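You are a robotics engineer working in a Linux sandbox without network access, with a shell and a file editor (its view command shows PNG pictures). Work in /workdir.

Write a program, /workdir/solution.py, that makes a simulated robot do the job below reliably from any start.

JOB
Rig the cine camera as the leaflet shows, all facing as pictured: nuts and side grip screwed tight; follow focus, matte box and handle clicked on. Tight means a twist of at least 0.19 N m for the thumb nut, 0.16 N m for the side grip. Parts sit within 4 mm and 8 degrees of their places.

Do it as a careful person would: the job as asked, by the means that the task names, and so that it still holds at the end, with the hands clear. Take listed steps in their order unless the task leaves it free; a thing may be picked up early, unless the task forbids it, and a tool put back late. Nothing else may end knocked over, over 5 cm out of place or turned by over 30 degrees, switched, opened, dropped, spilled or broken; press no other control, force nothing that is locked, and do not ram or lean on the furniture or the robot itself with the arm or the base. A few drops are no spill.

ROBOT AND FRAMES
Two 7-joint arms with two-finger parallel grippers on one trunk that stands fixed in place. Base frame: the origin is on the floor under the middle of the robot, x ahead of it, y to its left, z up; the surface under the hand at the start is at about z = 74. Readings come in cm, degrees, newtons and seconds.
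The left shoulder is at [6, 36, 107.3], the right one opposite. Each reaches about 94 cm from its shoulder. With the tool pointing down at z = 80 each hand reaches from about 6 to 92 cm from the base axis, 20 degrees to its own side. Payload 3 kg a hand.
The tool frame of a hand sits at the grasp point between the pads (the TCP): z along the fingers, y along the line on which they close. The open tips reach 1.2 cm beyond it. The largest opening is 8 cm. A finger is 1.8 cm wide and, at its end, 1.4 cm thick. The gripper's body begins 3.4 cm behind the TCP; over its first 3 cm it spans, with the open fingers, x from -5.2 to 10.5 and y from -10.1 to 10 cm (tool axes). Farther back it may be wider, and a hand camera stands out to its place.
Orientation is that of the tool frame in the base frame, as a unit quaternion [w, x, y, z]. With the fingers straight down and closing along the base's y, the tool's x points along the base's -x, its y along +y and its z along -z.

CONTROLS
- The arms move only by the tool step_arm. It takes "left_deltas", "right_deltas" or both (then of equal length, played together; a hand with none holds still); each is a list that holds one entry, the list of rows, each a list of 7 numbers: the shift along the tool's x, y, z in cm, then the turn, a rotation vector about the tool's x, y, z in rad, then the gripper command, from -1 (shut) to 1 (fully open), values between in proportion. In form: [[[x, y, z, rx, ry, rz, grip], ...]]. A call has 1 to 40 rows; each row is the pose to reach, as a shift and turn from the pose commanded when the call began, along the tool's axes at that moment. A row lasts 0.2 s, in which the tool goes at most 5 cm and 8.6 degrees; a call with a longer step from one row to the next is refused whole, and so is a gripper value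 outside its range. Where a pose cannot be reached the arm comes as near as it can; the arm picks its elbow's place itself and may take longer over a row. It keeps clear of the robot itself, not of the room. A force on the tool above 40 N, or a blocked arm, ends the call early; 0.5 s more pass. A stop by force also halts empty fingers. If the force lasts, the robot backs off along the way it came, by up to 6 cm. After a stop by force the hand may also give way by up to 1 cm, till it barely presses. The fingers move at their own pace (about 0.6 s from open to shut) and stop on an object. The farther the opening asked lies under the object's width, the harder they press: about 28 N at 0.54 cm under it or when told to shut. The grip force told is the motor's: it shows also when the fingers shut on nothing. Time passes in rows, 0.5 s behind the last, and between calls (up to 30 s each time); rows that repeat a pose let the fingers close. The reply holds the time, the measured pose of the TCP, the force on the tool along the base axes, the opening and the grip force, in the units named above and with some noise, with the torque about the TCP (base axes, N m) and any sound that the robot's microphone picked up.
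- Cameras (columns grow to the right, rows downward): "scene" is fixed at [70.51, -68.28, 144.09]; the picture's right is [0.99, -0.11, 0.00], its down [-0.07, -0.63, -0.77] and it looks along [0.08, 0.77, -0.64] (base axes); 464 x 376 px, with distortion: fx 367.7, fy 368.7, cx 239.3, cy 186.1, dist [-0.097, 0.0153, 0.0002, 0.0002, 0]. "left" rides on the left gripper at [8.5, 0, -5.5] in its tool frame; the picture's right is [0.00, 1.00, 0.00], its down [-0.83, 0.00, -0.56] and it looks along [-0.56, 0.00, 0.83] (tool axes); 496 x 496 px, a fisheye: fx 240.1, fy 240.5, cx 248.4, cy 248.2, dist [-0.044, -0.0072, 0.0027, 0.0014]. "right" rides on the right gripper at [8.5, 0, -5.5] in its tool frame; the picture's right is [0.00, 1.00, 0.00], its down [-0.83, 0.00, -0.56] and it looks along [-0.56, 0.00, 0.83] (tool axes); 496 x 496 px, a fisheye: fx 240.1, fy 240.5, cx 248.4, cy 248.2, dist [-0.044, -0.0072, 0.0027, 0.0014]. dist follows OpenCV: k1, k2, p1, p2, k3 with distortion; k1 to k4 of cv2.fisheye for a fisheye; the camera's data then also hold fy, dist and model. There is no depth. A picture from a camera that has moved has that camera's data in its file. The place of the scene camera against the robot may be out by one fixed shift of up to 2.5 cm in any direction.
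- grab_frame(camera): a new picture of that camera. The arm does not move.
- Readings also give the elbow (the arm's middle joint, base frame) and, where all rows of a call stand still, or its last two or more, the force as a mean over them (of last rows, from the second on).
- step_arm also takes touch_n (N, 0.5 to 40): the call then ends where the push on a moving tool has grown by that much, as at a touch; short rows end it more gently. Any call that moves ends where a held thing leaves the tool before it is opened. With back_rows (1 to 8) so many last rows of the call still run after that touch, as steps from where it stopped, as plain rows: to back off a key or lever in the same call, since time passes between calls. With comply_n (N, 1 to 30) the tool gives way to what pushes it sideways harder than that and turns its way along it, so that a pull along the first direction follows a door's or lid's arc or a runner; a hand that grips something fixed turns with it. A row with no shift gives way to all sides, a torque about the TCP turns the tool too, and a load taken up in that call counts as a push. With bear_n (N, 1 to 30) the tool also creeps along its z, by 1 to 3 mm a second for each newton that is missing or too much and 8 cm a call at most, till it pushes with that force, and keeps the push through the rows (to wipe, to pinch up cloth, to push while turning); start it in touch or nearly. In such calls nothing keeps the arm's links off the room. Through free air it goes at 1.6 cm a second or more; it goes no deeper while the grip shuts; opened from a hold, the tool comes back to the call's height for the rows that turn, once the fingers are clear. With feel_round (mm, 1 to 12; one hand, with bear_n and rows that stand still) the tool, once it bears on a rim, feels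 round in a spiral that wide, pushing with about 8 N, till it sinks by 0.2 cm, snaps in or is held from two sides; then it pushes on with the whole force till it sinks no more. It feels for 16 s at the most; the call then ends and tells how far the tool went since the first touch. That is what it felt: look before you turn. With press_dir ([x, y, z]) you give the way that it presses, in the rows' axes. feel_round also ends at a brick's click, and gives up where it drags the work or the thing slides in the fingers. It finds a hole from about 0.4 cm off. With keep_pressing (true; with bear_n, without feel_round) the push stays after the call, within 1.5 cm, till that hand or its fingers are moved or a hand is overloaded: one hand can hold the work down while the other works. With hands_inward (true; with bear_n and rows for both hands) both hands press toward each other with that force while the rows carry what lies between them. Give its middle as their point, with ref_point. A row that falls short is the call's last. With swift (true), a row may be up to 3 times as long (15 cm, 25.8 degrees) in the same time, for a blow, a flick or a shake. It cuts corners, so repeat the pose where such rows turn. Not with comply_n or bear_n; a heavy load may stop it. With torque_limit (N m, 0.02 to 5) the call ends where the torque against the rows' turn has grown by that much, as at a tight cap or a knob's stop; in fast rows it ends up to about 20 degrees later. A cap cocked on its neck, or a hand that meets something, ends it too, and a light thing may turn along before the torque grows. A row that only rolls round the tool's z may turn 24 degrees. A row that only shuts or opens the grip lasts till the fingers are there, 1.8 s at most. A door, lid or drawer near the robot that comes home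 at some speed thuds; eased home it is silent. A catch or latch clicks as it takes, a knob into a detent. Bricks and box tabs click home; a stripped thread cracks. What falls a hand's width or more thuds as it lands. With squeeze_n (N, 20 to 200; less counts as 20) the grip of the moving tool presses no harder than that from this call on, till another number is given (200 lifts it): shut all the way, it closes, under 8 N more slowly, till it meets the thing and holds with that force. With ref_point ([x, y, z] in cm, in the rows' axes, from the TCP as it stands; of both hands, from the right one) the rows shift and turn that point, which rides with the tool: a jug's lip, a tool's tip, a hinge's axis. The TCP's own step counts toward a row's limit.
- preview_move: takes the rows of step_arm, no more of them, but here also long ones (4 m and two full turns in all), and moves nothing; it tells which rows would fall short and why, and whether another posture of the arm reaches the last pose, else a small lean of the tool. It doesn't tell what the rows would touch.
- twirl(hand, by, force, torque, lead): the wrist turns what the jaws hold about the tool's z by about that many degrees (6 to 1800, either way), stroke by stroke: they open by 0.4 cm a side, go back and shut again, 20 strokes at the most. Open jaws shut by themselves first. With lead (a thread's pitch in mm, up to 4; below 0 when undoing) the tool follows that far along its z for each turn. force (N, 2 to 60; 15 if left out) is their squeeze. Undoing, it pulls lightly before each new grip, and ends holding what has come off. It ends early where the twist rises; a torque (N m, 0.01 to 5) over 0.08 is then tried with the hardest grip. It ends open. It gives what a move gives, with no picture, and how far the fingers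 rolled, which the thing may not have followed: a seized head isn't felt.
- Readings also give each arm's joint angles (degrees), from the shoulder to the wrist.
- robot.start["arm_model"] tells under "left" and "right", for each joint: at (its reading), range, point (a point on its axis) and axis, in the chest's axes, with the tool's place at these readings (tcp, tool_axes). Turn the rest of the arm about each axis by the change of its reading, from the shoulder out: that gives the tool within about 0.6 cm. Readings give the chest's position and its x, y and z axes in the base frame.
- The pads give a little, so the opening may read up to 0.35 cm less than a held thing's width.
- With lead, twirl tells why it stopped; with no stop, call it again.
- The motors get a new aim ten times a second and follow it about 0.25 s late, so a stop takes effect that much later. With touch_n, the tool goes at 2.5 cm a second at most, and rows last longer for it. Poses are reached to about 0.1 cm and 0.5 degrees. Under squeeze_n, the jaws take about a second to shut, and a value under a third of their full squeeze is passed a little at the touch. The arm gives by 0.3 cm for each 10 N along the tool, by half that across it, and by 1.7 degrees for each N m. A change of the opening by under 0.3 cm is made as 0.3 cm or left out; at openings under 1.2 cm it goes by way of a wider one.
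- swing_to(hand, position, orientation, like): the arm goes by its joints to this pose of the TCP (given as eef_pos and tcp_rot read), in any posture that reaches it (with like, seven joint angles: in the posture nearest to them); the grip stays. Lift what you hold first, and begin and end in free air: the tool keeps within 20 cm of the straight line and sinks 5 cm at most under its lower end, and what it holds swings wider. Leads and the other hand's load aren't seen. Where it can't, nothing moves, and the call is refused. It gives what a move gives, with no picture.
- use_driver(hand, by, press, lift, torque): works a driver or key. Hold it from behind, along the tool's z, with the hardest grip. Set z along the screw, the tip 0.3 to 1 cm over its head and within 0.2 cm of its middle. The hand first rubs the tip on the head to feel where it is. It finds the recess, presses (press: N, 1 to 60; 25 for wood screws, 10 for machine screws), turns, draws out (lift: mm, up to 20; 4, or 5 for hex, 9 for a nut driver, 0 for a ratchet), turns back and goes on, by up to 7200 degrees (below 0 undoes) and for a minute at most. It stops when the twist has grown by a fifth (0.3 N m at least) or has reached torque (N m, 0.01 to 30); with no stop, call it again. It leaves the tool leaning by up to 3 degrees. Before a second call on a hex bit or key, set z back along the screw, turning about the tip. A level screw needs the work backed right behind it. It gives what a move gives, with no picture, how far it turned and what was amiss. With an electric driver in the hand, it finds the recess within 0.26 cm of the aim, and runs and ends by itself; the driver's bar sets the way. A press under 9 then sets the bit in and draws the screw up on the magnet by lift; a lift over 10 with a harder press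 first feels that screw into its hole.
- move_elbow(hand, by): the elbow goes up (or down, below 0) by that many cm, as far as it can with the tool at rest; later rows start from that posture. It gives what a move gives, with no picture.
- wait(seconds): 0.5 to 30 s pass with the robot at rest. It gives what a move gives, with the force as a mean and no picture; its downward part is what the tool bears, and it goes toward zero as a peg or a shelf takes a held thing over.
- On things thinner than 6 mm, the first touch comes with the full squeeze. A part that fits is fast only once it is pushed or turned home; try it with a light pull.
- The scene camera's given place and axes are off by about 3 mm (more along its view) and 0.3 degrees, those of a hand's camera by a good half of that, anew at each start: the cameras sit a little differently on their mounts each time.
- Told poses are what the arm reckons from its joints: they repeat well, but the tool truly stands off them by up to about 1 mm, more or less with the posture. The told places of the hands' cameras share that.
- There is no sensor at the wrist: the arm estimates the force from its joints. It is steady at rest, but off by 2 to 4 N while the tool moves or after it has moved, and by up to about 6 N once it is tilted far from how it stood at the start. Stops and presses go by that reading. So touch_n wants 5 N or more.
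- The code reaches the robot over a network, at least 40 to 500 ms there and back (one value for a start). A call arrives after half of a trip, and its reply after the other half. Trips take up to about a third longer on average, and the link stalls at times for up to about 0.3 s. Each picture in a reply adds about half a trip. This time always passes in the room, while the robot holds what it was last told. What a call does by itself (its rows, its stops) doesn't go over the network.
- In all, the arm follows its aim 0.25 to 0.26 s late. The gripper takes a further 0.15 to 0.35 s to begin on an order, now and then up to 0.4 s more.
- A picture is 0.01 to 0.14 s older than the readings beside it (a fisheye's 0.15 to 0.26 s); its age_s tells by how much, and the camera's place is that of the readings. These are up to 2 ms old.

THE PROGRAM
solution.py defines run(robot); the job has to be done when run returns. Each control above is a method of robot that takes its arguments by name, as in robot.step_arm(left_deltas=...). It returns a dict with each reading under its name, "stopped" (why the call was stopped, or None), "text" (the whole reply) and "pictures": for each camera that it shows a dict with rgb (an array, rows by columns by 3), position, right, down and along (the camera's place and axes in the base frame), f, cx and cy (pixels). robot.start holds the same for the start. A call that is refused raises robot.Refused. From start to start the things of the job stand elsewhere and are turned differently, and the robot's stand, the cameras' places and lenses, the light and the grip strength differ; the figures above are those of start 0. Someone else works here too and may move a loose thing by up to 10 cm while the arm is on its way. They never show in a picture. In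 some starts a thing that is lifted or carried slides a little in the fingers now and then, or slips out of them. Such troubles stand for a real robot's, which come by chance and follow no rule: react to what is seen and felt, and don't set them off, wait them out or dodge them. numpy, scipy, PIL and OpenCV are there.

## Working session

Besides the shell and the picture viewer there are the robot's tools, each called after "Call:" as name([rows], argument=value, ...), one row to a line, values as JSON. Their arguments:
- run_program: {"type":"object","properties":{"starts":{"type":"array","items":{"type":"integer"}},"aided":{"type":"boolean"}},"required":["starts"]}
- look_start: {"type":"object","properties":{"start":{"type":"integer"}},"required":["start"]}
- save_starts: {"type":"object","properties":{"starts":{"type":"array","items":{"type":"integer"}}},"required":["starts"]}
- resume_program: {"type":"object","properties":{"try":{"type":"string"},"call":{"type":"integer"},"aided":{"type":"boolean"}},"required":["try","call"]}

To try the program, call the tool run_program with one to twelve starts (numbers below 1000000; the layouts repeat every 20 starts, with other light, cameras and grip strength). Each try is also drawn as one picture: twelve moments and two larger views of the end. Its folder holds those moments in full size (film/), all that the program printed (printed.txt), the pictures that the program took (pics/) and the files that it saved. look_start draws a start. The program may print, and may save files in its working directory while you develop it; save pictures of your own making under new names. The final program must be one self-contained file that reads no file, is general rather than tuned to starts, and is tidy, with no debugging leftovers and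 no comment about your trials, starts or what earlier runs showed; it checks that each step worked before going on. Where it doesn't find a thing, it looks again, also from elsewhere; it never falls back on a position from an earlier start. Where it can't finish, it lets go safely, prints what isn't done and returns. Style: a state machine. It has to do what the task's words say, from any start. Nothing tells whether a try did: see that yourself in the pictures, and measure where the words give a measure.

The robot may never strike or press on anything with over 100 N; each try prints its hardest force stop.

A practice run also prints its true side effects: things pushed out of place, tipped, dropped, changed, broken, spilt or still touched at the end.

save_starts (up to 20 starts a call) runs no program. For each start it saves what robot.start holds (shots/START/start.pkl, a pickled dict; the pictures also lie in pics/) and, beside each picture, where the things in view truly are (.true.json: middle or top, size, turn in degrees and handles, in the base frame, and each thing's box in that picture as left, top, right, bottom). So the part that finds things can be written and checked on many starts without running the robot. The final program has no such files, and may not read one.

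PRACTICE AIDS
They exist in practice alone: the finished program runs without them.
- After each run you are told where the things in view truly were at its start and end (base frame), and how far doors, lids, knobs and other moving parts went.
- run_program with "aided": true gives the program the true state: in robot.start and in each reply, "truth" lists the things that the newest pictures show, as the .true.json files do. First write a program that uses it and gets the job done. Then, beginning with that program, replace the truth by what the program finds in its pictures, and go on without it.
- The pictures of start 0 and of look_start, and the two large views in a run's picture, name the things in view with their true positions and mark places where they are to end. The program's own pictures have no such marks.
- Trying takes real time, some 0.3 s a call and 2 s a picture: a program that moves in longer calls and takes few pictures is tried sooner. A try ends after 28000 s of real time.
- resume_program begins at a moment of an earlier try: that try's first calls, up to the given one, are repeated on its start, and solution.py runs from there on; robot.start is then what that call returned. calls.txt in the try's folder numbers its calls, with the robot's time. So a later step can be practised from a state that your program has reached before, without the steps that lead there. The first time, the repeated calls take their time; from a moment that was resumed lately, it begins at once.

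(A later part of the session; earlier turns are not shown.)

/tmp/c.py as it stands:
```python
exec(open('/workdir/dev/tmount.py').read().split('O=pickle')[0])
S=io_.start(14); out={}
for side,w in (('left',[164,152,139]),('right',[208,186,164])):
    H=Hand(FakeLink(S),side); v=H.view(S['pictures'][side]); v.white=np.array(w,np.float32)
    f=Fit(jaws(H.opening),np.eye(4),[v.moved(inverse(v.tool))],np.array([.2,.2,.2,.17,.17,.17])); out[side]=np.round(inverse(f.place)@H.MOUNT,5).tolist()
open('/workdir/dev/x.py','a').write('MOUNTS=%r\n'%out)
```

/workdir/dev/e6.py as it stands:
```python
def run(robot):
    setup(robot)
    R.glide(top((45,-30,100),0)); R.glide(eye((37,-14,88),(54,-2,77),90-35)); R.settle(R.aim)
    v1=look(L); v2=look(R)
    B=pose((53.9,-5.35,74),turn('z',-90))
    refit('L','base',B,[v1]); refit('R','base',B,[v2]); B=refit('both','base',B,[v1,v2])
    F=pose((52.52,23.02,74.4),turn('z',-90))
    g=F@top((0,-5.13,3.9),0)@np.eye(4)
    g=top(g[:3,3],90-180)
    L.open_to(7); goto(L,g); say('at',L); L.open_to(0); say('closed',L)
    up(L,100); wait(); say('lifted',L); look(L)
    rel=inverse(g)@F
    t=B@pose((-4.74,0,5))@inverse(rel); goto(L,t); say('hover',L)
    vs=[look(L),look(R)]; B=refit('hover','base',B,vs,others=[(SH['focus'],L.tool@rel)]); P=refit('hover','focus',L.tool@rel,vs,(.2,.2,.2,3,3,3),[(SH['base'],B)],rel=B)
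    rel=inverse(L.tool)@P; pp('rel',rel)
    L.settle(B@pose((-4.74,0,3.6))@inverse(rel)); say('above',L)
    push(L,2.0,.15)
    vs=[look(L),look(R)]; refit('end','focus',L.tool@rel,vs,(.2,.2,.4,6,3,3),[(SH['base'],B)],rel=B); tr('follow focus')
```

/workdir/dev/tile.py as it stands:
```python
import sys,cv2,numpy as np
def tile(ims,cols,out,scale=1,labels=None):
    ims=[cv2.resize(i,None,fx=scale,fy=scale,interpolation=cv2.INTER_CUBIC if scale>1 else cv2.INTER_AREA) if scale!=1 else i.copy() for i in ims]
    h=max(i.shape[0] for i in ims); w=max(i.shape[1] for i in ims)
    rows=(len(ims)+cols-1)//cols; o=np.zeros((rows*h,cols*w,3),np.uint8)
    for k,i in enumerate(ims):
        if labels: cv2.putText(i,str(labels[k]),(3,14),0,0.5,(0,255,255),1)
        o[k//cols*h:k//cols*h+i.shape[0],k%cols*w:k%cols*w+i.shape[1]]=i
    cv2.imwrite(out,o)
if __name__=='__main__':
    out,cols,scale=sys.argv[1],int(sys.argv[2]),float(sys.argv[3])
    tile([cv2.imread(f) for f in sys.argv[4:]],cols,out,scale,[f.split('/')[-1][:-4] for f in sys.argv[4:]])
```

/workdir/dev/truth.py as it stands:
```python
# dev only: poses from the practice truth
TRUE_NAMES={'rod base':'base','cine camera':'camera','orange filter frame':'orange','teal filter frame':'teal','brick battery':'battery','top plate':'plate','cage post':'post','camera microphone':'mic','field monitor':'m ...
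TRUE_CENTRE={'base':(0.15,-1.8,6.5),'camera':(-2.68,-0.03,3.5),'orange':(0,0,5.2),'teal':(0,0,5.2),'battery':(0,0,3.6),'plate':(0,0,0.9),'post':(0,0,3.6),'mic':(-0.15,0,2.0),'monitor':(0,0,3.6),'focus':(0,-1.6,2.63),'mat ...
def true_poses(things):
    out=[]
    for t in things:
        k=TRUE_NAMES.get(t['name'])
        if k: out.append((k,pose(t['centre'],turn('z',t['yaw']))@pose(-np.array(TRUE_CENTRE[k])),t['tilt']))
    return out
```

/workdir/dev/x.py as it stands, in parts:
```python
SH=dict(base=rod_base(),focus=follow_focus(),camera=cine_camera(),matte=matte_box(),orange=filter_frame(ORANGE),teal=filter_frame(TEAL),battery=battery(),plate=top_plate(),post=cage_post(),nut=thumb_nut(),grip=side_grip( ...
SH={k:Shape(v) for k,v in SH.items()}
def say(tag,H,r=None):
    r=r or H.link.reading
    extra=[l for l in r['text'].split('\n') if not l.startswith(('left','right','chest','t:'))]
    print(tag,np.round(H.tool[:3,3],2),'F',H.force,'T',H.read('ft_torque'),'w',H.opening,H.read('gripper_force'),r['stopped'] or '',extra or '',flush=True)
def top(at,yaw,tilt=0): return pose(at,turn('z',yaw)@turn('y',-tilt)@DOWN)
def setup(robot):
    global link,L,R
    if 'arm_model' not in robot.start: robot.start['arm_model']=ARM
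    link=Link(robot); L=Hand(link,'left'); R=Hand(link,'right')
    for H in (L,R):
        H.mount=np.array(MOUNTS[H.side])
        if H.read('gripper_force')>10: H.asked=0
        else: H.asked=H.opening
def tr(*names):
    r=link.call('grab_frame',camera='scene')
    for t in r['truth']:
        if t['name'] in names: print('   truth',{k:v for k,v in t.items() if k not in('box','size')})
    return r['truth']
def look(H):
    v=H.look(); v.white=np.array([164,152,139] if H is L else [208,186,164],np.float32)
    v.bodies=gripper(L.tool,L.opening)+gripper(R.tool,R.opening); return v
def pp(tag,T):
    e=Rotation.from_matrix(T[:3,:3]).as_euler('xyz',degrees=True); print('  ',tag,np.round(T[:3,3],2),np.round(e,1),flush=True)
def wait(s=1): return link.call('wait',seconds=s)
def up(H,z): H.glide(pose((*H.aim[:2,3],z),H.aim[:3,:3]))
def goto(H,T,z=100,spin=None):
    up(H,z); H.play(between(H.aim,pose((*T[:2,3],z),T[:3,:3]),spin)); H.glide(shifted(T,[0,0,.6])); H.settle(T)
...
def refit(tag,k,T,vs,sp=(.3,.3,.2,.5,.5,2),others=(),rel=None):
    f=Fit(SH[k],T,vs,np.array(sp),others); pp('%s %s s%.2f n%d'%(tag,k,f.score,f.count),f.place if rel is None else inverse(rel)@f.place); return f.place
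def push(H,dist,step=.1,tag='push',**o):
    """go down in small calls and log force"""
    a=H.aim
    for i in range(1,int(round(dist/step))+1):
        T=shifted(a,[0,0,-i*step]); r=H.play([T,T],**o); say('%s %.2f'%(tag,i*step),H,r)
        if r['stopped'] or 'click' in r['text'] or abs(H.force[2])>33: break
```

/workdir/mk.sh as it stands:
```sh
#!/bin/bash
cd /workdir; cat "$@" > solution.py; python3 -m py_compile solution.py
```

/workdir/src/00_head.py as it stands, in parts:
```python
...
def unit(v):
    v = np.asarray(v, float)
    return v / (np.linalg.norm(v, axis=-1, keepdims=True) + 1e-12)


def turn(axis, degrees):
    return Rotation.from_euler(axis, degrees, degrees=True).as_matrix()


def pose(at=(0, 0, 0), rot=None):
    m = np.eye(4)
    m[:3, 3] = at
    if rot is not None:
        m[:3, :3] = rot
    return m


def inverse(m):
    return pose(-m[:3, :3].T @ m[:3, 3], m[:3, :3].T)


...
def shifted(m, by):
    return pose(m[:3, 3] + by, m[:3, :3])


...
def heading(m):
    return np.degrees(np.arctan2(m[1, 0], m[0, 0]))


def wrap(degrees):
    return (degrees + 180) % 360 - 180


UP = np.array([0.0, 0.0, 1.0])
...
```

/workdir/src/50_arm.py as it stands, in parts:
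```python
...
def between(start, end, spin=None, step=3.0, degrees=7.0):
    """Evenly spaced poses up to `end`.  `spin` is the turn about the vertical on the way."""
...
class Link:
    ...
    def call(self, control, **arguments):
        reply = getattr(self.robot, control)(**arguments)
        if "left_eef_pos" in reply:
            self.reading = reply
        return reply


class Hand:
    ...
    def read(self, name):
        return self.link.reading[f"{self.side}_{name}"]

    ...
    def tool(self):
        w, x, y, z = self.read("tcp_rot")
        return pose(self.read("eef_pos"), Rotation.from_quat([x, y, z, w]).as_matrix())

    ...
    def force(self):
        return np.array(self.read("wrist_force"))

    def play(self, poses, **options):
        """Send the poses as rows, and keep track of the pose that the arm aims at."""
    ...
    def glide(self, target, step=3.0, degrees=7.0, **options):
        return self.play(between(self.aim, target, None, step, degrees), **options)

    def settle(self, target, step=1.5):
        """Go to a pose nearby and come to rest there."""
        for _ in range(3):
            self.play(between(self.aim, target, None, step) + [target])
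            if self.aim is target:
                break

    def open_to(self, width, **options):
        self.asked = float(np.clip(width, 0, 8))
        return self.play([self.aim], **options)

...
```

Call:
resume_program(try="008_start14", call=28, aided=true)

```text
start 14: the program crashed; ended at 49 s after 0 calls; force stops 0; side effects: none; picture: runs/009_start14/film.png
truly, at the start (base frame, cm): rod base middle [55.6, -4.5, 80.5], turned 82.0 degrees; cine camera middle [65.5, 21.3, 77.9], turned -90.0 degrees; orange filter frame middle [50.0, 29.5, 79.6], turned -90.0 degrees; teal filter frame middle [50.0, 34.0, 79.6], turned -90.0 degrees; brick battery middle [54.0, 17.2, 78.0], turned -90.0 degrees; top plate middle [50.5, -46.3, 76.0], turned -73.0 degrees; cage post middle [56.5, -27.0, 78.0], turned -90.0 degrees; cage post middle [56.5, -32.0, 78.0], turned -90.0 degrees; camera microphone middle [62.0, -33.6, 76.4], turned -90.0 degrees; field monitor middle [64.5, -43.0, 78.0], turned -90.0 degrees; follow focus middle [50.9, 23.0, 77.0], turned -90.0 degrees; matte box middle [63.0, 33.2, 79.7], turned 83.0 degrees; thumb nut middle [46.5, -27.0, 75.1], turned 90.0 degrees; thumb nut middle [46.5, -32.5, 75.1], turned 90.0 degrees; side grip middle [51.5, -29.5, 78.8], turned 90.0 degrees; top handle middle [67.5, -29.0, 77.4], turned -90.0 degrees
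truly, at the end (base frame, cm): rod base middle [52.1, -5.5, 80.5], turned -90.0 degrees; cine camera middle [65.5, 21.3, 77.9], turned -90.0 degrees; orange filter frame middle [50.0, 29.5, 79.6], turned -90.0 degrees; teal filter frame middle [50.0, 34.0, 79.6], turned -90.0 degrees; brick battery middle [54.0, 17.2, 78.0], turned -90.0 degrees; top plate middle [50.5, -46.3, 76.0], turned -73.0 degrees; cage post middle [56.5, -27.0, 78.0], turned -90.0 degrees; cage post middle [56.5, -32.0, 78.0], turned -90.0 degrees; camera microphone middle [62.0, -33.6, 76.4], turned -90.0 degrees; field monitor middle [64.5, -43.0, 78.0], turned -90.0 degrees; follow focus middle [50.9, 23.0, 77.0], turned -90.0 degrees; matte box middle [63.0, 33.2, 79.7], turned 83.0 degrees; thumb nut middle [46.5, -27.0, 75.1], turned 90.0 degrees; thumb nut middle [46.5, -32.5, 75.1], turned 90.0 degrees; side grip middle [51.5, -29.5, 78.8], turned 90.0 degrees; top handle middle [67.5, -29.0, 77.4], turned -90.0 degrees
Traceback (most recent call last):
  File "solution.py", line 792, in run
    setup(robot)
    ~~~~~^^^^^^^
  File "solution.py", line 761, in setup
    H.mount=np.array(MOUNTS[H.side])
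                     ^^^^^^
NameError: name 'MOUNTS' is not defined
```

```bash
cd /workdir; cp /tmp/c.py dev/c.py; python3 dev/c.py; tail -1 dev/x.py | cut -c1-200; ./mk.sh src/*.py dev/truth.py dev/x.py dev/e6.py
```

```text
MOUNTS={'left': [[0.00027, -0.82732, -0.56173, 8.67601], [1.0, 0.0004, -0.0001, 0.03194], [0.00031, -0.56173, 0.82732, -5.62933], [0.0, 0.0, 0.0, 1.0]], 'right': [[-3e-05, -0.82731, -0.56174, 8.55995]
```

Call:
resume_program(try="008_start14", call=28, aided=true)

```text
start 14: the program ran to its end; ended at 91 s after 37 calls; force stops 0; side effects: rig focus is still touched; picture: runs/010_start14/film.png
truly, at the start (base frame, cm): rod base middle [55.6, -4.5, 80.5], turned 82.0 degrees; cine camera middle [65.5, 21.3, 77.9], turned -90.0 degrees; orange filter frame middle [50.0, 29.5, 79.6], turned -90.0 degrees; teal filter frame middle [50.0, 34.0, 79.6], turned -90.0 degrees; brick battery middle [54.0, 17.2, 78.0], turned -90.0 degrees; top plate middle [50.5, -46.3, 76.0], turned -73.0 degrees; cage post middle [56.5, -27.0, 78.0], turned -90.0 degrees; cage post middle [56.5, -32.0, 78.0], turned -90.0 degrees; camera microphone middle [62.0, -33.6, 76.4], turned -90.0 degrees; field monitor middle [64.5, -43.0, 78.0], turned -90.0 degrees; follow focus middle [50.9, 23.0, 77.0], turned -90.0 degrees; matte box middle [63.0, 33.2, 79.7], turned 83.0 degrees; thumb nut middle [46.5, -27.0, 75.1], turned 90.0 degrees; thumb nut middle [46.5, -32.5, 75.1], turned 90.0 degrees; side grip middle [51.5, -29.5, 78.8], turned 90.0 degrees; top handle middle [67.5, -29.0, 77.4], turned -90.0 degrees
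truly, at the end (base frame, cm): rod base middle [52.1, -5.5, 80.5], turned -90.0 degrees; cine camera middle [65.5, 21.3, 77.9], turned -90.0 degrees; brick battery middle [54.0, 17.2, 78.0], turned -90.0 degrees; top plate middle [50.5, -46.3, 76.0], turned -73.0 degrees; cage post middle [56.5, -27.0, 78.0], turned -90.0 degrees; cage post middle [56.5, -32.0, 78.0], turned -90.0 degrees; camera microphone middle [62.0, -33.6, 76.4], turned -90.0 degrees; field monitor middle [64.5, -43.0, 78.0], turned -90.0 degrees; follow focus middle [52.5, -0.5, 78.7], turned -91.0 degrees; matte box middle [63.0, 33.2, 79.7], turned 83.0 degrees; thumb nut middle [46.5, -27.0, 75.1], turned 90.0 degrees; side grip middle [51.5, -29.5, 78.8], turned 90.0 degrees; top handle middle [67.5, -29.0, 77.4], turned -90.0 degrees; camera tray middle [57.0, 25.5, 75.4], turned -90.0 degrees; cage tray middle [57.0, -35.5, 75.8], turned -90.0 degrees; rig leaflet middle [85.5, -22.6, 87.3], turned -94.0 degrees
   L base s0.53 n400 [53.99 -5.38 73.91] [ -0.   -0.2 -89.9]
   R base s0.61 n400 [54.07 -5.35 73.97] [ -0.   -0.1 -90.2]
   both base s0.55 n800 [54.02 -5.33 73.98] [ -0.1   0.  -90. ]
at [47.37 23.03 78.25] F [-1.3  0.3  0.6] T [0.04, -0.09, 0.08] w 7.05 0.1  
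closed [47.37 23.04 78.26] F [-1.5  0.   0.7] T [0.05, -0.1, 0.07] w 5.15 29.7  
lifted [47.31 23.03 99.99] F [-0.3  0.  -1.8] T [0.21, -0.01, 0.02] w 5.15 29.8  
hover [49.08 -0.26 82.97] F [ 0.8 13.9  4.8] T [-1.07, 0.74, -0.93] w 5.15 29.4  
   hover base s0.52 n800 [53.95 -5.3  74.03] [ -0.3   0.1 -90.1]
   hover focus s0.59 n696 [-4.77  0.16  5.02] [-0.4 -1.9 -1.3]
   rel [-0.02  5.13  3.83] [-179.8    0.   179.9]
above [49.02 -0.19 81.56] F [-0.3 10.9  4.2] T [-0.88, 0.44, -0.89] w 5.15 29.5  
push 0.15 [49.03 -0.19 81.46] F [-0.3 10.6  5. ] T [-0.86, 0.43, -0.84] w 5.15 30.0  
push 0.30 [49.02 -0.19 81.26] F [ 0.2 10.7  5.6] T [-0.97, 0.48, -0.81] w 5.15 29.7  
push 0.45 [49.05 -0.22 81.13] F [-0.3 11.   5.1] T [-0.9, 0.46, -0.78] w 5.15 29.5  
push 0.60 [49.03 -0.26 81.  ] F [-1.3 10.8  5.5] T [-0.97, 0.46, -0.84] w 5.15 30.8  
push 0.75 [49.01 -0.28 80.94] F [-0.8 11.1  6.6] T [-1.07, 0.64, -0.9] w 5.15 30.3  
push 0.90 [49.01 -0.32 80.85] F [-0.8 11.5  9.3] T [-1.1, 0.64, -0.88] w 5.15 29.6  
push 1.05 [49.01 -0.32 80.84] F [-0.9 10.5 10.2] T [-1.14, 0.61, -0.87] w 5.15 30.0  
push 1.20 [49.   -0.33 80.8 ] F [-2.4 11.6 14.6] T [-1.18, 0.55, -0.79] w 5.15 30.5  
push 1.35 [48.93 -0.34 80.41] F [-2.3  9.3  8.8] T [-1.21, 0.32, -0.63] w 5.15 30.2  
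push 1.50 [48.93 -0.34 80.39] F [-3.3  8.8 10.1] T [-1.16, 0.3, -0.57] w 5.15 29.4  
push 1.65 [48.93 -0.36 80.03] F [-2.4  7.4  6.9] T [-0.99, 0.37, -0.49] w 5.15 29.8  
push 1.80 [48.93 -0.36 80.01] F [-3.4  8.3 10.2] T [-0.98, 0.34, -0.48] w 5.15 29.9  
push 1.95 [48.92 -0.38 79.95] F [-4.   8.9 11.3] T [-0.96, 0.36, -0.47] w 5.15 30.1  
   end focus s0.58 n617 [-4.66  0.07  2.09] [ 0.5 -2.7 -0.8]
   truth {'name': 'follow focus', 'centre': [52.5, -0.5, 78.7], 'yaw': -91.0, 'tilt': 2, 'foot_top_z': [76.0, 81.5]}
```

```bash
cd /workdir; ls runs/010_start14/pics runs/010_start14/film; cd runs/010_start14; python3 ../../dev/tile.py ../../v/a.png 3 1 $(ls pics/*.png | tail -5)
```

```text
runs/010_start14/film:
00_48s.png
01_53s.png
02_60s.png
03_60s.png
04_65s.png
05_72s.png
06_77s.png
07_83s.png
08_88s.png
09_88s.png
10_91s.png
11_91s.png

runs/010_start14/pics:
043_left.json
043_left.png
044_right.json
044_right.png
055_left.json
055_left.png
061_left.json
061_left.png
062_right.json
062_right.png
080_left.json
080_left.png
081_right.json
081_right.png
082_scene.json
082_scene.png
```

View /workdir/v/a.png

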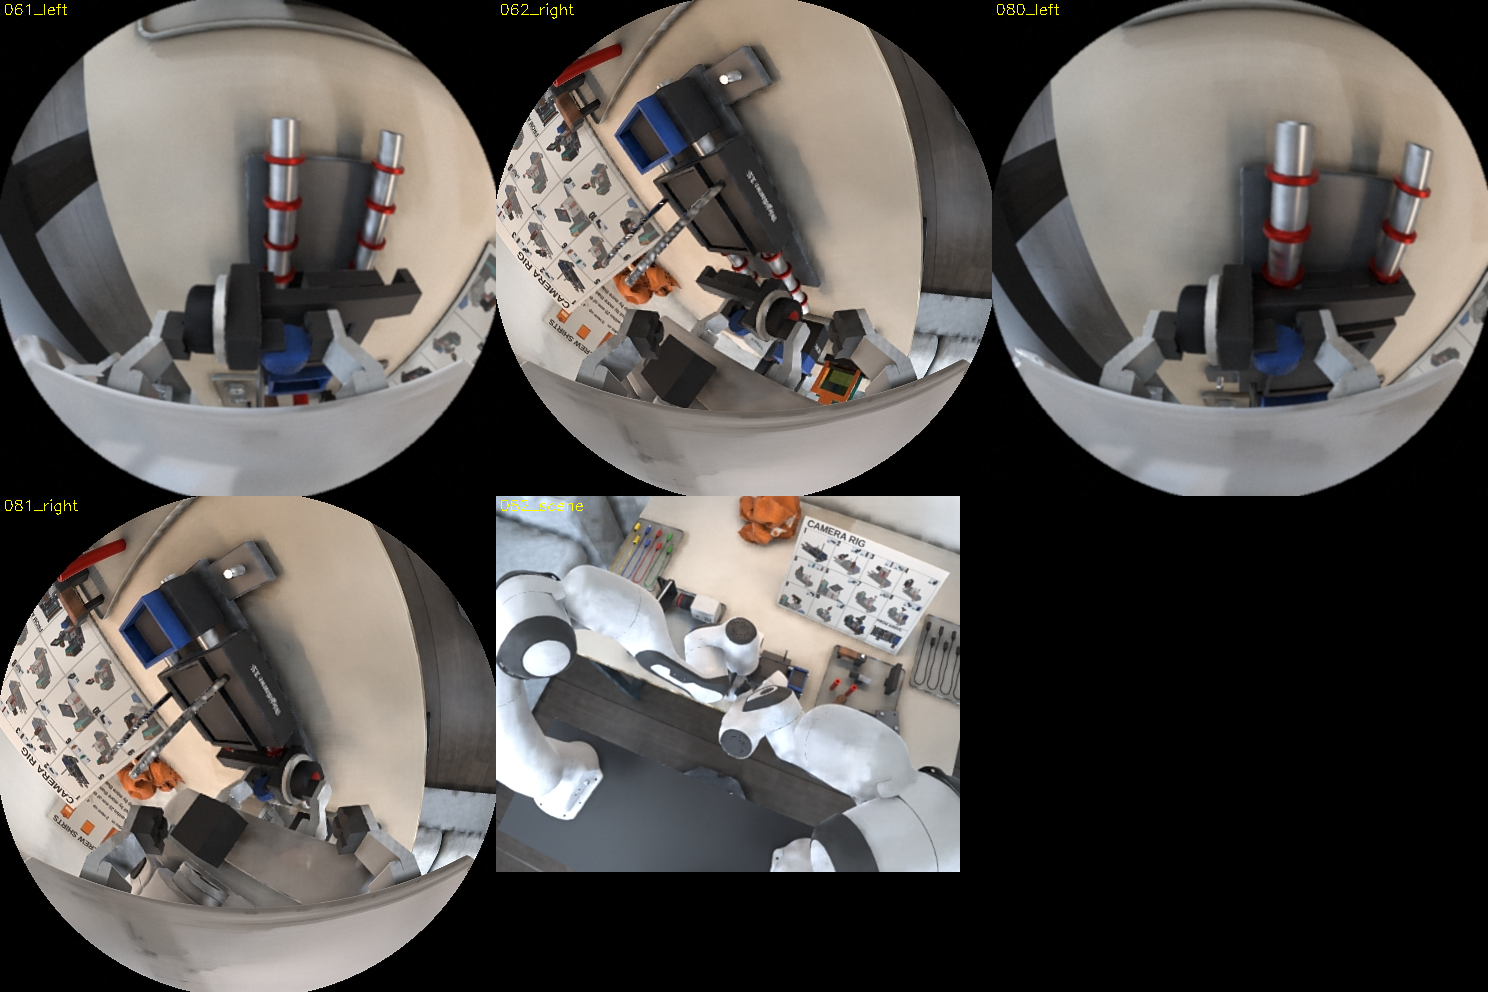

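```bash
cd /workdir; tail -3 runs/010_start14/calls.txt; cat > dev/e7.py <<'E'
def run(robot):
    setup(robot)
    R.glide(shifted(R.aim,[-4,-8,2])); wait(); say('free',L)
    B=pose((54.02,-5.33,74),turn('z',-90)); rel=pose((-0.02,5.13,3.83),turn('x',180)@turn('z',180))
    push(L,1.2,.1)
    vs=[look(L),look(R)]; B=refit('end','base',B,vs,others=[(SH['focus'],L.tool@rel)]); P=refit('end','focus',L.tool@rel,vs,(.2,.2,.4,6,3,3),[(SH['base'],B)],rel=B); tr('follow focus')
    L.glide(shifted(L.aim,[0,0,.5])); L.open_to(7); up(L,90); L.settle(L.aim)
    vs=[look(L),look(R)]; P=refit('released','focus',P,vs,(.2,.2,.4,6,3,3),[(SH['base'],B)],rel=B); tr('follow focus')
E
./mk.sh src/*.py dev/truth.py dev/x.py dev/e7.py
```

```text
63 90.0 s grab_frame
64 90.2 s grab_frame
65 90.5 s grab_frame
```

Call:
resume_program(try="010_start14", call=62, aided=true)

```text
start 14: the program ran to its end; ended at 112 s after 24 calls; force stops 0; side effects: none; picture: runs/011_start14/film.png
truly, at the start (base frame, cm): rod base middle [55.6, -4.5, 80.5], turned 82.0 degrees; cine camera middle [65.5, 21.3, 77.9], turned -90.0 degrees; orange filter frame middle [50.0, 29.5, 79.6], turned -90.0 degrees; teal filter frame middle [50.0, 34.0, 79.6], turned -90.0 degrees; brick battery middle [54.0, 17.2, 78.0], turned -90.0 degrees; top plate middle [50.5, -46.3, 76.0], turned -73.0 degrees; cage post middle [56.5, -27.0, 78.0], turned -90.0 degrees; cage post middle [56.5, -32.0, 78.0], turned -90.0 degrees; camera microphone middle [62.0, -33.6, 76.4], turned -90.0 degrees; field monitor middle [64.5, -43.0, 78.0], turned -90.0 degrees; follow focus middle [50.9, 23.0, 77.0], turned -90.0 degrees; matte box middle [63.0, 33.2, 79.7], turned 83.0 degrees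; thumb nut middle [46.5, -27.0, 75.1], turned 90.0 degrees; thumb nut middle [46.5, -32.5, 75.1], turned 90.0 degrees; side grip middle [51.5, -29.5, 78.8], turned 90.0 degrees; top handle middle [67.5, -29.0, 77.4], turned -90.0 degrees
truly, at the end (base frame, cm): rod base middle [52.1, -5.5, 80.5], turned -90.0 degrees; cine camera middle [65.5, 21.3, 77.9], turned -90.0 degrees; orange filter frame middle [50.0, 29.5, 79.6], turned -90.0 degrees; teal filter frame middle [50.0, 34.0, 79.6], turned -90.0 degrees; brick battery middle [54.0, 17.2, 78.0], turned -90.0 degrees; top plate middle [50.5, -46.3, 76.0], turned -73.0 degrees; cage post middle [56.5, -27.0, 78.0], turned -90.0 degrees; cage post middle [56.5, -32.0, 78.0], turned -90.0 degrees; camera microphone middle [62.0, -33.6, 76.4], turned -90.0 degrees; field monitor middle [64.5, -43.0, 78.0], turned -90.0 degrees; follow focus middle [51.4, -0.6, 79.0], turned -90.0 degrees; matte box middle [63.0, 33.2, 79.7], turned 83.0 degrees; thumb nut middle [46.5, -27.0, 75.1], turned 90.0 degrees; thumb nut middle [46.5, -32.5, 75.1], turned 90.0 degrees; side grip middle [51.5, -29.5, 78.8], turned 90.0 degrees; top handle middle [67.5, -29.0, 77.4], turned -90.0 degrees
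free [48.87 -0.62 79.82] F [-2.4  0.1  6.9] T [0.23, -0.42, 0.12] w 5.14 30.4  
push 0.10 [48.87 -0.61 79.81] F [-4.  -0.4  8.1] T [0.21, -0.45, 0.09] w 5.14 29.9  
push 0.20 [48.86 -0.61 79.78] F [-3.4  0.4  9.6] T [0.21, -0.54, 0.16] w 5.14 29.8  
push 0.30 [48.8  -0.62 79.7 ] F [-5.9  0.4 11.2] T [0.24, -0.47, 0.13] w 5.14 29.3  
push 0.40 [48.8  -0.62 79.69] F [-6.1  0.9 12.7] T [0.22, -0.5, 0.15] w 5.14 29.1  
push 0.50 [48.8  -0.62 79.68] F [-6.8  1.5 15. ] T [0.22, -0.49, 0.16] w 5.14 29.7  
push 0.60 [48.79 -0.63 79.66] F [-7.7  2.  17.3] T [0.22, -0.45, 0.17] w 5.14 29.6  
push 0.70 [48.78 -0.64 79.65] F [-8.3  2.7 19.7] T [0.22, -0.41, 0.18] w 5.14 29.5  
push 0.80 [48.77 -0.65 79.65] F [-9.1  3.5 22.4] T [0.23, -0.41, 0.16] w 5.14 30.1  
push 0.90 [48.77 -0.65 79.64] F [-9.9  4.3 25.1] T [0.25, -0.42, 0.18] w 5.14 29.6  
push 1.00 [48.77 -0.65 79.64] F [-9.9  4.3 24.9] T [0.25, -0.44, 0.18] w 5.14 30.2  
push 1.10 [48.76 -0.65 79.63] F [-10.5   4.9  27.5] T [0.27, -0.45, 0.18] w 5.14 29.5  
push 1.20 [48.76 -0.65 79.63] F [-11.3   5.5  30. ] T [0.31, -0.48, 0.19] w 5.14 29.9  
   end base s0.52 n798 [54.02 -5.33 74.  ] [ -0.1   0.1 -90. ]
   end focus s0.56 n603 [-4.69  0.04  2.11] [2.9 0.2 0.6]
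   truth {'name': 'follow focus', 'centre': [52.4, -0.6, 78.7], 'yaw': -90.0, 'tilt': 3, 'foot_top_z': [75.7, 81.6]}
   released focus s0.20 n782 [-4.74 -0.25  2.78] [ 6.  -4.3 -1.2]
   truth {'name': 'follow focus', 'centre': [51.4, -0.6, 79.0], 'yaw': -90.0, 'tilt': 25, 'foot_top_z': [74.1, 84.0]}
```

```bash
cd /workdir; tail -4 runs/011_start14/calls.txt; cat > dev/e7.py <<'E'
def run(robot):
    setup(robot)
    B=pose((54.02,-5.33,74),turn('z',-90))
    L.open_to(0); g=B@top((-4.74,1.0,1.95+2.35+1.2),0)
    L.glide(shifted(g,[0,0,5])); L.glide(shifted(g,[0,0,.8]),.2); say('near',L)
    push(L,2.0,.1)
    vs=[look(L),look(R)]; P=refit('end','focus',B@pose((-4.74,0,1.95)),vs,(.2,.2,.4,6,3,3),[(SH['base'],B)],rel=B); tr('follow focus')
    up(L,90); L.open_to(8); L.settle(L.aim)
    vs=[look(L),look(R)]; P=refit('released','focus',P,vs,(.2,.2,.4,6,3,3),[(SH['base'],B)],rel=B); tr('follow focus')
E
./mk.sh src/*.py dev/truth.py dev/x.py dev/e7.py
```

```text
83 111.4 s step_arm
84 111.6 s grab_frame
85 111.8 s grab_frame
86 112.1 s grab_frame
```

Call:
resume_program(try="011_start14", call=83, aided=true)

```text
start 14: the program ran to its end; ended at 146 s after 32 calls; force stops 0; side effects: none; picture: runs/012_start14/film.png
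truly, at the start (base frame, cm): rod base middle [55.6, -4.5, 80.5], turned 82.0 degrees; cine camera middle [65.5, 21.3, 77.9], turned -90.0 degrees; orange filter frame middle [50.0, 29.5, 79.6], turned -90.0 degrees; teal filter frame middle [50.0, 34.0, 79.6], turned -90.0 degrees; brick battery middle [54.0, 17.2, 78.0], turned -90.0 degrees; top plate middle [50.5, -46.3, 76.0], turned -73.0 degrees; cage post middle [56.5, -27.0, 78.0], turned -90.0 degrees; cage post middle [56.5, -32.0, 78.0], turned -90.0 degrees; camera microphone middle [62.0, -33.6, 76.4], turned -90.0 degrees; field monitor middle [64.5, -43.0, 78.0], turned -90.0 degrees; follow focus middle [50.9, 23.0, 77.0], turned -90.0 degrees; matte box middle [63.0, 33.2, 79.7], turned 83.0 degrees; thumb nut middle [46.5, -27.0, 75.1], turned 90.0 degrees; thumb nut middle [46.5, -32.5, 75.1], turned 90.0 degrees; side grip middle [51.5, -29.5, 78.8], turned 90.0 degrees; top handle middle [67.5, -29.0, 77.4], turned -90.0 degrees
truly, at the end (base frame, cm): rod base middle [52.1, -5.5, 80.5], turned -90.0 degrees; cine camera middle [65.5, 21.3, 77.9], turned -90.0 degrees; orange filter frame middle [50.0, 29.5, 79.6], turned -90.0 degrees; teal filter frame middle [50.0, 34.0, 79.6], turned -90.0 degrees; brick battery middle [54.0, 17.2, 78.0], turned -90.0 degrees; top plate middle [50.5, -46.3, 76.0], turned -73.0 degrees; cage post middle [56.5, -27.0, 78.0], turned -90.0 degrees; cage post middle [56.5, -32.0, 78.0], turned -90.0 degrees; camera microphone middle [62.0, -33.6, 76.4], turned -90.0 degrees; field monitor middle [64.5, -43.0, 78.0], turned -90.0 degrees; follow focus middle [52.4, -0.6, 78.6], turned -90.0 degrees; matte box middle [63.0, 33.2, 79.7], turned 83.0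 degrees; thumb nut middle [46.5, -27.0, 75.1], turned 90.0 degrees; thumb nut middle [46.5, -32.5, 75.1], turned 90.0 degrees; side grip middle [51.5, -29.5, 78.8], turned 90.0 degrees; top handle middle [67.5, -29.0, 77.4], turned -90.0 degrees
near [55.05 -0.61 80.3 ] F [-1.1 -0.2  0.9] T [0.16, -0.08, 0.11] w 0.0 23.5  
push 0.10 [55.07 -0.6  80.19] F [-1.1 -0.2  0.5] T [0.23, -0.13, -0.06] w 0.0 23.4  
push 0.20 [55.07 -0.62 80.14] F [-0.5 -0.1  1.4] T [0.19, -0.14, -0.07] w 0.0 23.1  
push 0.30 [55.09 -0.62 80.05] F [-0.7 -0.3  1.3] T [0.16, -0.14, -0.04] w 0.0 24.0  
push 0.40 [55.02 -0.65 79.91] F [-0.8 -0.5  1.5] T [0.25, -0.13, 0.0] w 0.0 23.5  
push 0.50 [55.02 -0.63 79.86] F [-0.7 -0.5  1.5] T [0.23, -0.14, -0.05] w 0.0 23.3  
push 0.60 [55.06 -0.65 79.78] F [-0.4 -0.5  1.7] T [0.2, -0.14, -0.11] w 0.0 23.4  
push 0.70 [55.07 -0.65 79.76] F [-0.7 -0.8  2.9] T [0.21, -0.13, -0.11] w 0.0 23.1  
push 0.80 [55.08 -0.66 79.75] F [-1.6 -0.2  5.3] T [0.26, -0.08, -0.1] w 0.0 23.2  
push 0.90 [55.09 -0.68 79.75] F [-2.3  0.3  7.6] T [0.26, -0.06, -0.12] w 0.0 23.1  
push 1.00 [55.1  -0.68 79.75] F [-1.8 -0.9  9.2] T [0.24, -0.06, -0.1] w 0.0 22.9  
push 1.10 [55.11 -0.68 79.74] F [-2.2 -0.6 11.2] T [0.25, -0.01, -0.1] w 0.0 22.8  
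push 1.20 [55.11 -0.69 79.74] F [-1.2  0.2 13.2] T [0.27, -0.02, -0.11] w 0.0 22.8  
push 1.30 [55.16 -0.69 79.71] F [-3.2  0.6 15.4] T [0.29, 0.06, -0.11] w 0.0 23.2  
push 1.40 [55.17 -0.69 79.7 ] F [-2.4  1.6 17.5] T [0.32, 0.07, -0.13] w 0.0 23.4  
push 1.50 [55.12 -0.67 79.62] F [-3.8  3.5 18.4] T [0.25, -0.04, -0.13] w 0.0 23.6  ['heard: snap']
push 1.60 [55.12 -0.67 79.62] F [-3.4  2.8 19.8] T [0.26, -0.01, -0.13] w 0.0 23.7  
push 1.70 [55.12 -0.67 79.62] F [-4.1  3.4 22. ] T [0.27, -0.01, -0.12] w 0.0 23.2  
push 1.80 [55.12 -0.67 79.62] F [-4.9  4.  24. ] T [0.28, 0.0, -0.11] w 0.0 23.3  
push 1.90 [55.12 -0.67 79.62] F [-5.6  4.7 26.5] T [0.3, 0.03, -0.12] w 0.0 23.5  
push 2.00 [55.12 -0.67 79.62] F [-6.2  5.4 28.7] T [0.3, 0.04, -0.12] w 0.0 23.6  
   end focus s0.55 n651 [-4.71 -0.02  1.99] [-0.1 -0.5  0. ]
   truth {'name': 'follow focus', 'centre': [52.4, -0.6, 78.6], 'yaw': -90.0, 'tilt': 0, 'foot_top_z': [76.0, 81.3]}
   released focus s0.61 n709 [-4.71 -0.03  1.98] [-0.1 -0.8  0.1]
   truth {'name': 'follow focus', 'centre': [52.4, -0.6, 78.6], 'yaw': -90.0, 'tilt': 0, 'foot_top_z': [76.0, 81.3]}
```

```bash
cd /workdir; tail -4 runs/012_start14/calls.txt; cat >> dev/x.py <<'E'
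def inspect(H,target,az,dist=17,el=30):
    """camera of H looks at target from azimuth az; fingers below the camera"""
    d=turn('z',az)@np.array([np.cos(np.radians(el)),0,np.sin(np.radians(el))]); at=np.array(target)+dist*d
    z=-d; x=unit(np.cross(z,UP)); y=np.cross(z,x)
    return pose(at,np.c_[x,y,z])@inverse(Hand.MOUNT)
def hover(H,k,rel,seat,B,hosts,lift,sp=(.2,.2,.2,2,2,2),both=True):
    H.settle(shifted(seat,[0,0,lift])@inverse(rel))
    vs=[look(L),look(R)] if both else [look(H)]
    bodies=[(SH[h],T) for h,T in hosts]
    B2=refit('hover',hosts[0][0],hosts[0][1],vs,others=[(SH[k],H.tool@rel)]+bodies[1:]); P=refit('hover',k,H.tool@rel,vs,sp,bodies,rel=B)
    rel=inverse(H.tool)@P; pp('rel',rel); return rel,B2
E
cat > dev/e7.py <<'E'
def run(robot):
    setup(robot)
    B=pose((54.02,-5.33,74),turn('z',-90))
    L.glide(top((52,14,102),-90)); L.glide(top((56,4,94),90-30),3,7) if 0 else None
    R.glide(top((45,-30,100),0)); P=pose((51.5,-29.5,74.4)); g=P@top((0,0,7.3),0)
    R.open_to(5); goto(R,g); say('at',R); R.open_to(0); say('closed',R); rel=inverse(R.tool)@P
    up(R,96); wait(); say('lifted',R)
    seat=B@pose((10.96,-7.5,0.98),turn('z',90-28))
    L.glide(top((56,2,96),-90)); L.glide(top((56,2,96),0)); L.glide(top((54,-2,92),70,-10)); L.settle(L.aim)
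    goto(R,shifted(seat,[0,0,2])@inverse(rel),96)
    rel,B=hover(R,'grip',rel,seat,B,[('base',B)],2,(.2,.2,.2,2,2,.01))
    seat=B@pose((10.96,-7.5,0.98),turn('z',90-28))
    R.settle(shifted(seat,[0,0,1.5])@inverse(rel)); say('above',R)
    a=R.aim
    for i in range(1,15):
        T=shifted(a,[0,0,-.1*i]); R.play([T,T]); say('down %d'%i,R)
        if R.force[2]>5: break
    look(L)
E
./mk.sh src/*.py dev/truth.py dev/x.py dev/e7.py
```

```text
112 145.1 s step_arm
113 145.2 s grab_frame
114 145.4 s grab_frame
115 145.7 s grab_frame
```

```bash
cd /workdir; python3 - <<'E'
s=open('dev/e7.py').read()
s=s.replace("turn('z',90-28)","turn('z',210)").replace("L.glide(top((56,2,96),-90)); L.glide(top((56,2,96),0)); L.glide(top((54,-2,92),70,-10)); L.settle(L.aim)","L.glide(top((44,1,96),-90)); L.glide(top((42,-1,88),-80,10)); L.settle(L.aim)").replace("; L.glide(top((56,4,94),90-30),3,7) if 0 else None","")
s+='''
    for k in range(4):
        a=R.aim
        for i in range(1,6):
            T=pose(a[:3,3]-[0,0,.01*i],turn('z',-23*i)@a[:3,:3]); R.play([T,T]); say('turn %d %d'%(k,i),R)
        R.open_to(4.2); R.play(between(R.aim,pose(R.aim[:3,3],a[:3,:3]),115,3,20)); vs=[look(L)]; P=refit('stroke','grip',shifted(seat,[0,0,1]),vs,(.2,.2,.4,2,2,.01),[(SH['base'],B)],rel=B); R.open_to(0); say('regrip',R)
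'''
open('dev/e7.py','w').write(s)
E
./mk.sh src/*.py dev/truth.py dev/x.py dev/e7.py
```

```text
(no output)
```

Call:
resume_program(try="012_start14", call=112, aided=true)

```text
start 14: the program ran to its end; ended at 231 s after 70 calls; force stops 0; side effects: rig grip is still touched; picture: runs/013_start14/film.png
truly, at the start (base frame, cm): rod base middle [55.6, -4.5, 80.5], turned 82.0 degrees; cine camera middle [65.5, 21.3, 77.9], turned -90.0 degrees; orange filter frame middle [50.0, 29.5, 79.6], turned -90.0 degrees; teal filter frame middle [50.0, 34.0, 79.6], turned -90.0 degrees; brick battery middle [54.0, 17.2, 78.0], turned -90.0 degrees; top plate middle [50.5, -46.3, 76.0], turned -73.0 degrees; cage post middle [56.5, -27.0, 78.0], turned -90.0 degrees; cage post middle [56.5, -32.0, 78.0], turned -90.0 degrees; camera microphone middle [62.0, -33.6, 76.4], turned -90.0 degrees; field monitor middle [64.5, -43.0, 78.0], turned -90.0 degrees; follow focus middle [50.9, 23.0, 77.0], turned -90.0 degrees; matte box middle [63.0, 33.2, 79.7], turned 83.0 degrees; thumb nut middle [46.5, -27.0, 75.1], turned 90.0 degrees; thumb nut middle [46.5, -32.5, 75.1], turned 90.0 degrees; side grip middle [51.5, -29.5, 78.8], turned 90.0 degrees; top handle middle [67.5, -29.0, 77.4], turned -90.0 degrees
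truly, at the end (base frame, cm): rod base middle [52.1, -5.6, 80.5], turned -90.0 degrees; cine camera middle [65.5, 21.3, 77.9], turned -90.0 degrees; orange filter frame middle [50.0, 29.5, 79.6], turned -90.0 degrees; teal filter frame middle [50.0, 34.0, 79.6], turned -90.0 degrees; brick battery middle [54.0, 17.2, 78.0], turned -90.0 degrees; top plate middle [50.5, -46.3, 76.0], turned -73.0 degrees; cage post middle [56.5, -27.0, 78.0], turned -90.0 degrees; cage post middle [56.5, -32.0, 78.0], turned -90.0 degrees; camera microphone middle [62.0, -33.6, 76.4], turned -90.0 degrees; field monitor middle [64.5, -43.0, 78.0], turned -90.0 degrees; follow focus middle [52.4, -0.6, 78.6], turned -90.0 degrees; matte box middle [63.0, 33.2, 79.7], turned 83.0 degrees; thumb nut middle [46.5, -27.0, 75.1], turned 90.0 degrees; thumb nut middle [46.5, -32.5, 75.1], turned 90.0 degrees; side grip middle [46.4, -16.3, 79.8], turned 108.0 degrees; top handle middle [67.5, -29.0, 77.4], turned -90.0 degrees
82.84] F [-1.  -0.4  4.5] T [0.05, -0.1, 0.1] w 2.74 30.1  
down 12 [ 46.47 -16.34  82.84] F [-1.8 -0.9  7.1] T [0.05, -0.07, 0.1] w 2.74 29.9  
turn 0 1 [ 46.45 -16.35  82.84] F [-3.6 -2.1  7.7] T [0.06, -0.13, 0.17] w 2.74 30.1  
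turn 0 2 [ 46.42 -16.35  82.83] F [-3.2 -2.   8.7] T [0.12, -0.19, 0.23] w 2.74 30.0  
turn 0 3 [ 46.4  -16.33  82.82] F [-4.   0.4  8.5] T [-0.03, -0.18, 0.22] w 2.74 29.6  
turn 0 4 [ 46.38 -16.3   82.81] F [-4.3  0.2  8.2] T [-0.01, -0.1, 0.14] w 2.74 29.7  
turn 0 5 [ 46.37 -16.28  82.8 ] F [-3.8  0.6  7.3] T [0.12, -0.16, 0.15] w 2.74 29.9  
   stroke grip s0.69 n162 [10.99 -7.54  1.53] [  -0.4   -1.7 -150. ]
regrip [ 46.49 -16.35  82.5 ] F [ 0.5 -0.5  2. ] T [0.06, -0.17, 0.15] w 2.76 29.5  
turn 1 1 [ 46.45 -16.36  82.49] F [-1.  -1.7 -1.2] T [0.19, -0.18, 0.14] w 2.76 30.1  
turn 1 2 [ 46.42 -16.36  82.49] F [ 0.1 -1.1 -0.3] T [0.25, -0.04, 0.04] w 2.76 30.2  
turn 1 3 [ 46.39 -16.35  82.51] F [-3.5 -3.1  0.7] T [0.22, -0.06, 0.19] w 2.76 29.8  
turn 1 4 [ 46.37 -16.33  82.5 ] F [-5.6 -1.9  0.4] T [0.36, -0.22, 0.04] w 2.76 29.9  
turn 1 5 [ 46.36 -16.3   82.49] F [-4.1  0.9  0.5] T [0.08, -0.13, 0.19] w 2.76 30.3  
   stroke grip s0.64 n162 [11.06 -7.56  1.48] [  -0.    -1.3 -150. ]
regrip [ 46.43 -16.33  82.44] F [ 1.5  0.2 -0.3] T [0.13, -0.11, 0.04] w 2.75 29.8  
turn 2 1 [ 46.42 -16.34  82.43] F [-0.2 -0.5 -0.1] T [0.17, -0.11, 0.2] w 2.75 30.3  
turn 2 2 [ 46.41 -16.34  82.42] F [-1.5  2.3 -0.2] T [0.02, -0.1, 0.14] w 2.75 29.9  
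turn 2 3 [ 46.39 -16.33  82.42] F [-1.9  2.9  0.7] T [0.08, -0.06, 0.06] w 2.75 30.0  
turn 2 4 [ 46.38 -16.32  82.41] F [-2.3  2.7  0.3] T [-0.06, -0.19, 0.16] w 2.75 30.6  
turn 2 5 [ 46.38 -16.3   82.41] F [-2.2  1.7  0.2] T [0.46, -0.09, 0.15] w 2.75 30.1  
   stroke grip s0.67 n162 [11.   -7.57  1.47] [  -0.6   -1.  -150. ]
regrip [ 46.45 -16.37  82.41] F [ 0.  -1.4 -0.7] T [0.22, -0.22, 0.01] w 2.75 30.3  
turn 3 1 [ 46.43 -16.37  82.41] F [-0.2 -2.3  0.4] T [0.13, -0.04, 0.07] w 2.76 30.0  
turn 3 2 [ 46.4  -16.37  82.4 ] F [-3.6 -1.3 -0.3] T [0.03, -0.17, 0.11] w 2.76 30.0  
turn 3 3 [ 46.35 -16.36  82.39] F [-3.8 -2.6  1.9] T [0.12, -0.12, 0.05] w 2.76 30.0  
turn 3 4 [ 46.34 -16.34  82.39] F [-5.4 -0.6  0.7] T [0.17, -0.23, 0.15] w 2.76 29.6  
turn 3 5 [ 46.34 -16.28  82.38] F [-5.6  0.5  1.2] T [0.1, -0.17, 0.15] w 2.76 30.2  
   stroke grip s0.60 n162 [10.91 -7.62  1.52] [  -0.6   -0.8 -150. ]
regrip [ 46.43 -16.35  82.36] F [-1.5 -0.7  0.5] T [0.03, -0.25, 0.13] w 2.76 29.7
```

```bash
cd /workdir; head -22 runs/013_start14/printed.txt; tail -3 runs/013_start14/calls.txt; cd runs/013_start14; python3 ../../dev/tile.py ../../v/a.png 3 1 $(ls pics/*.png | head -3)
```

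```text
at [ 51.44 -29.56  81.71] F [-0.6  0.2  1.2] T [0.04, -0.19, 0.15] w 5.0 0.0  
closed [ 51.44 -29.56  81.72] F [-0.5  0.1  1.2] T [0.05, -0.18, 0.16] w 2.74 30.2  
lifted [ 51.43 -29.54  96.04] F [-1.2 -0.9 -1.5] T [0.03, -0.23, 0.04] w 2.74 30.1  
   hover base s0.44 n800 [53.96 -5.32 74.03] [ -0.1   0.1 -90.1]
   hover grip s0.67 n289 [11.   -7.46  3.09] [   0.2    0.3 -150.3]
   rel [-0.06  0.02  7.25] [-1.798e+02  1.000e-01  1.800e+02]
above [ 46.47 -16.41  83.79] F [ 0.1 -0.1  0.5] T [0.03, -0.17, 0.23] w 2.74 30.2  
down 1 [ 46.46 -16.41  83.66] F [-0.2 -0.4  0.7] T [0.03, -0.17, 0.15] w 2.74 29.7  
down 2 [ 46.45 -16.37  83.53] F [ 0.2 -1.   0.6] T [0.03, -0.14, 0.17] w 2.74 29.6  
down 3 [ 46.5  -16.38  83.46] F [ 0.9 -0.5  0.7] T [0.1, -0.1, 0.19] w 2.74 29.8  
down 4 [ 46.48 -16.37  83.34] F [ 0.6 -0.4  0.1] T [0.11, -0.16, 0.17] w 2.74 30.3  
down 5 [ 46.51 -16.36  83.26] F [ 0.4 -1.2  0.3] T [0.21, -0.06, 0.14] w 2.74 29.8  
down 6 [ 46.49 -16.37  83.15] F [ 0.9 -0.6  0.8] T [0.17, -0.06, 0.07] w 2.74 29.4  
down 7 [ 46.48 -16.36  83.04] F [ 0.  -0.5  0.2] T [0.11, -0.09, 0.08] w 2.74 29.6  
down 8 [ 46.49 -16.36  82.94] F [ 0.8 -0.2  0.5] T [0.04, -0.07, 0.13] w 2.74 29.6  
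down 9 [ 46.47 -16.35  82.84] F [-0.3  0.3  1.1] T [0.07, -0.1, 0.1] w 2.74 30.0  
down 10 [ 46.47 -16.34  82.84] F [-0.9 -0.5  4.7] T [0.06, -0.1, 0.11] w 2.74 29.8  
down 11 [ 46.47 -16.34  82.84] F [-1.  -0.4  4.5] T [0.05, -0.1, 0.1] w 2.74 30.1  
down 12 [ 46.47 -16.34  82.84] F [-1.8 -0.9  7.1] T [0.05, -0.07, 0.1] w 2.74 29.9  
turn 0 1 [ 46.45 -16.35  82.84] F [-3.6 -2.1  7.7] T [0.06, -0.13, 0.17] w 2.74 30.1  
turn 0 2 [ 46.42 -16.35  82.83] F [-3.2 -2.   8.7] T [0.12, -0.19, 0.23] w 2.74 30.0  
turn 0 3 [ 46.4  -16.33  82.82] F [-4.   0.4  8.5] T [-0.03, -0.18, 0.22] w 2.74 29.6  
180 229.0 s step_arm
181 229.1 s grab_frame
182 230.9 s step_arm
```

View /workdir/v/a.png

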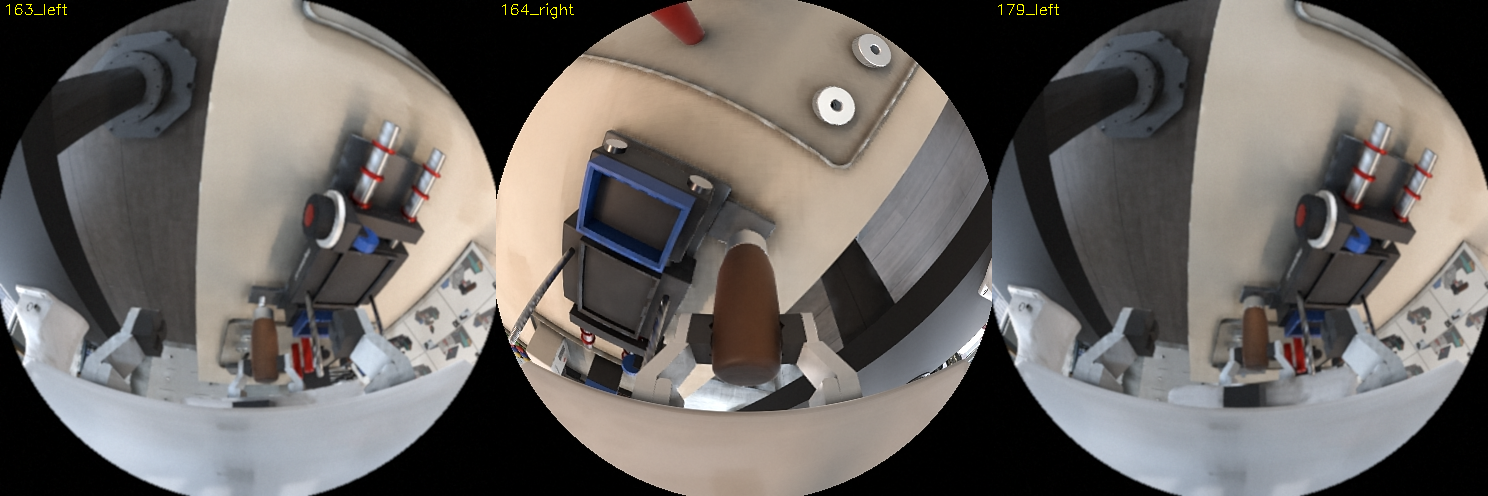

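```bash
cd /workdir; cat > dev/e7.py <<'E'
def run(robot):
    setup(robot)
    for by in (90,130,170,300):
        t0=link.reading['t']; h0=heading(R.tool)+180
        r=link.call('twirl',hand='right',by=by,force=15,torque=0.3,lead=1.5); R.aim=R.tool; R.asked=R.opening
        say('twirl %d yaw %.0f > %.0f dt %.1f'%(by,h0,heading(R.tool)+180,r['t']-t0),R); tr('side grip')
        R.play(between(R.aim,top(R.aim[:3,3],120),120-wrap(heading(R.tool)+180),3,20))
E
./mk.sh src/*.py dev/truth.py dev/x.py dev/e7.py
```

```text
(no output)
```

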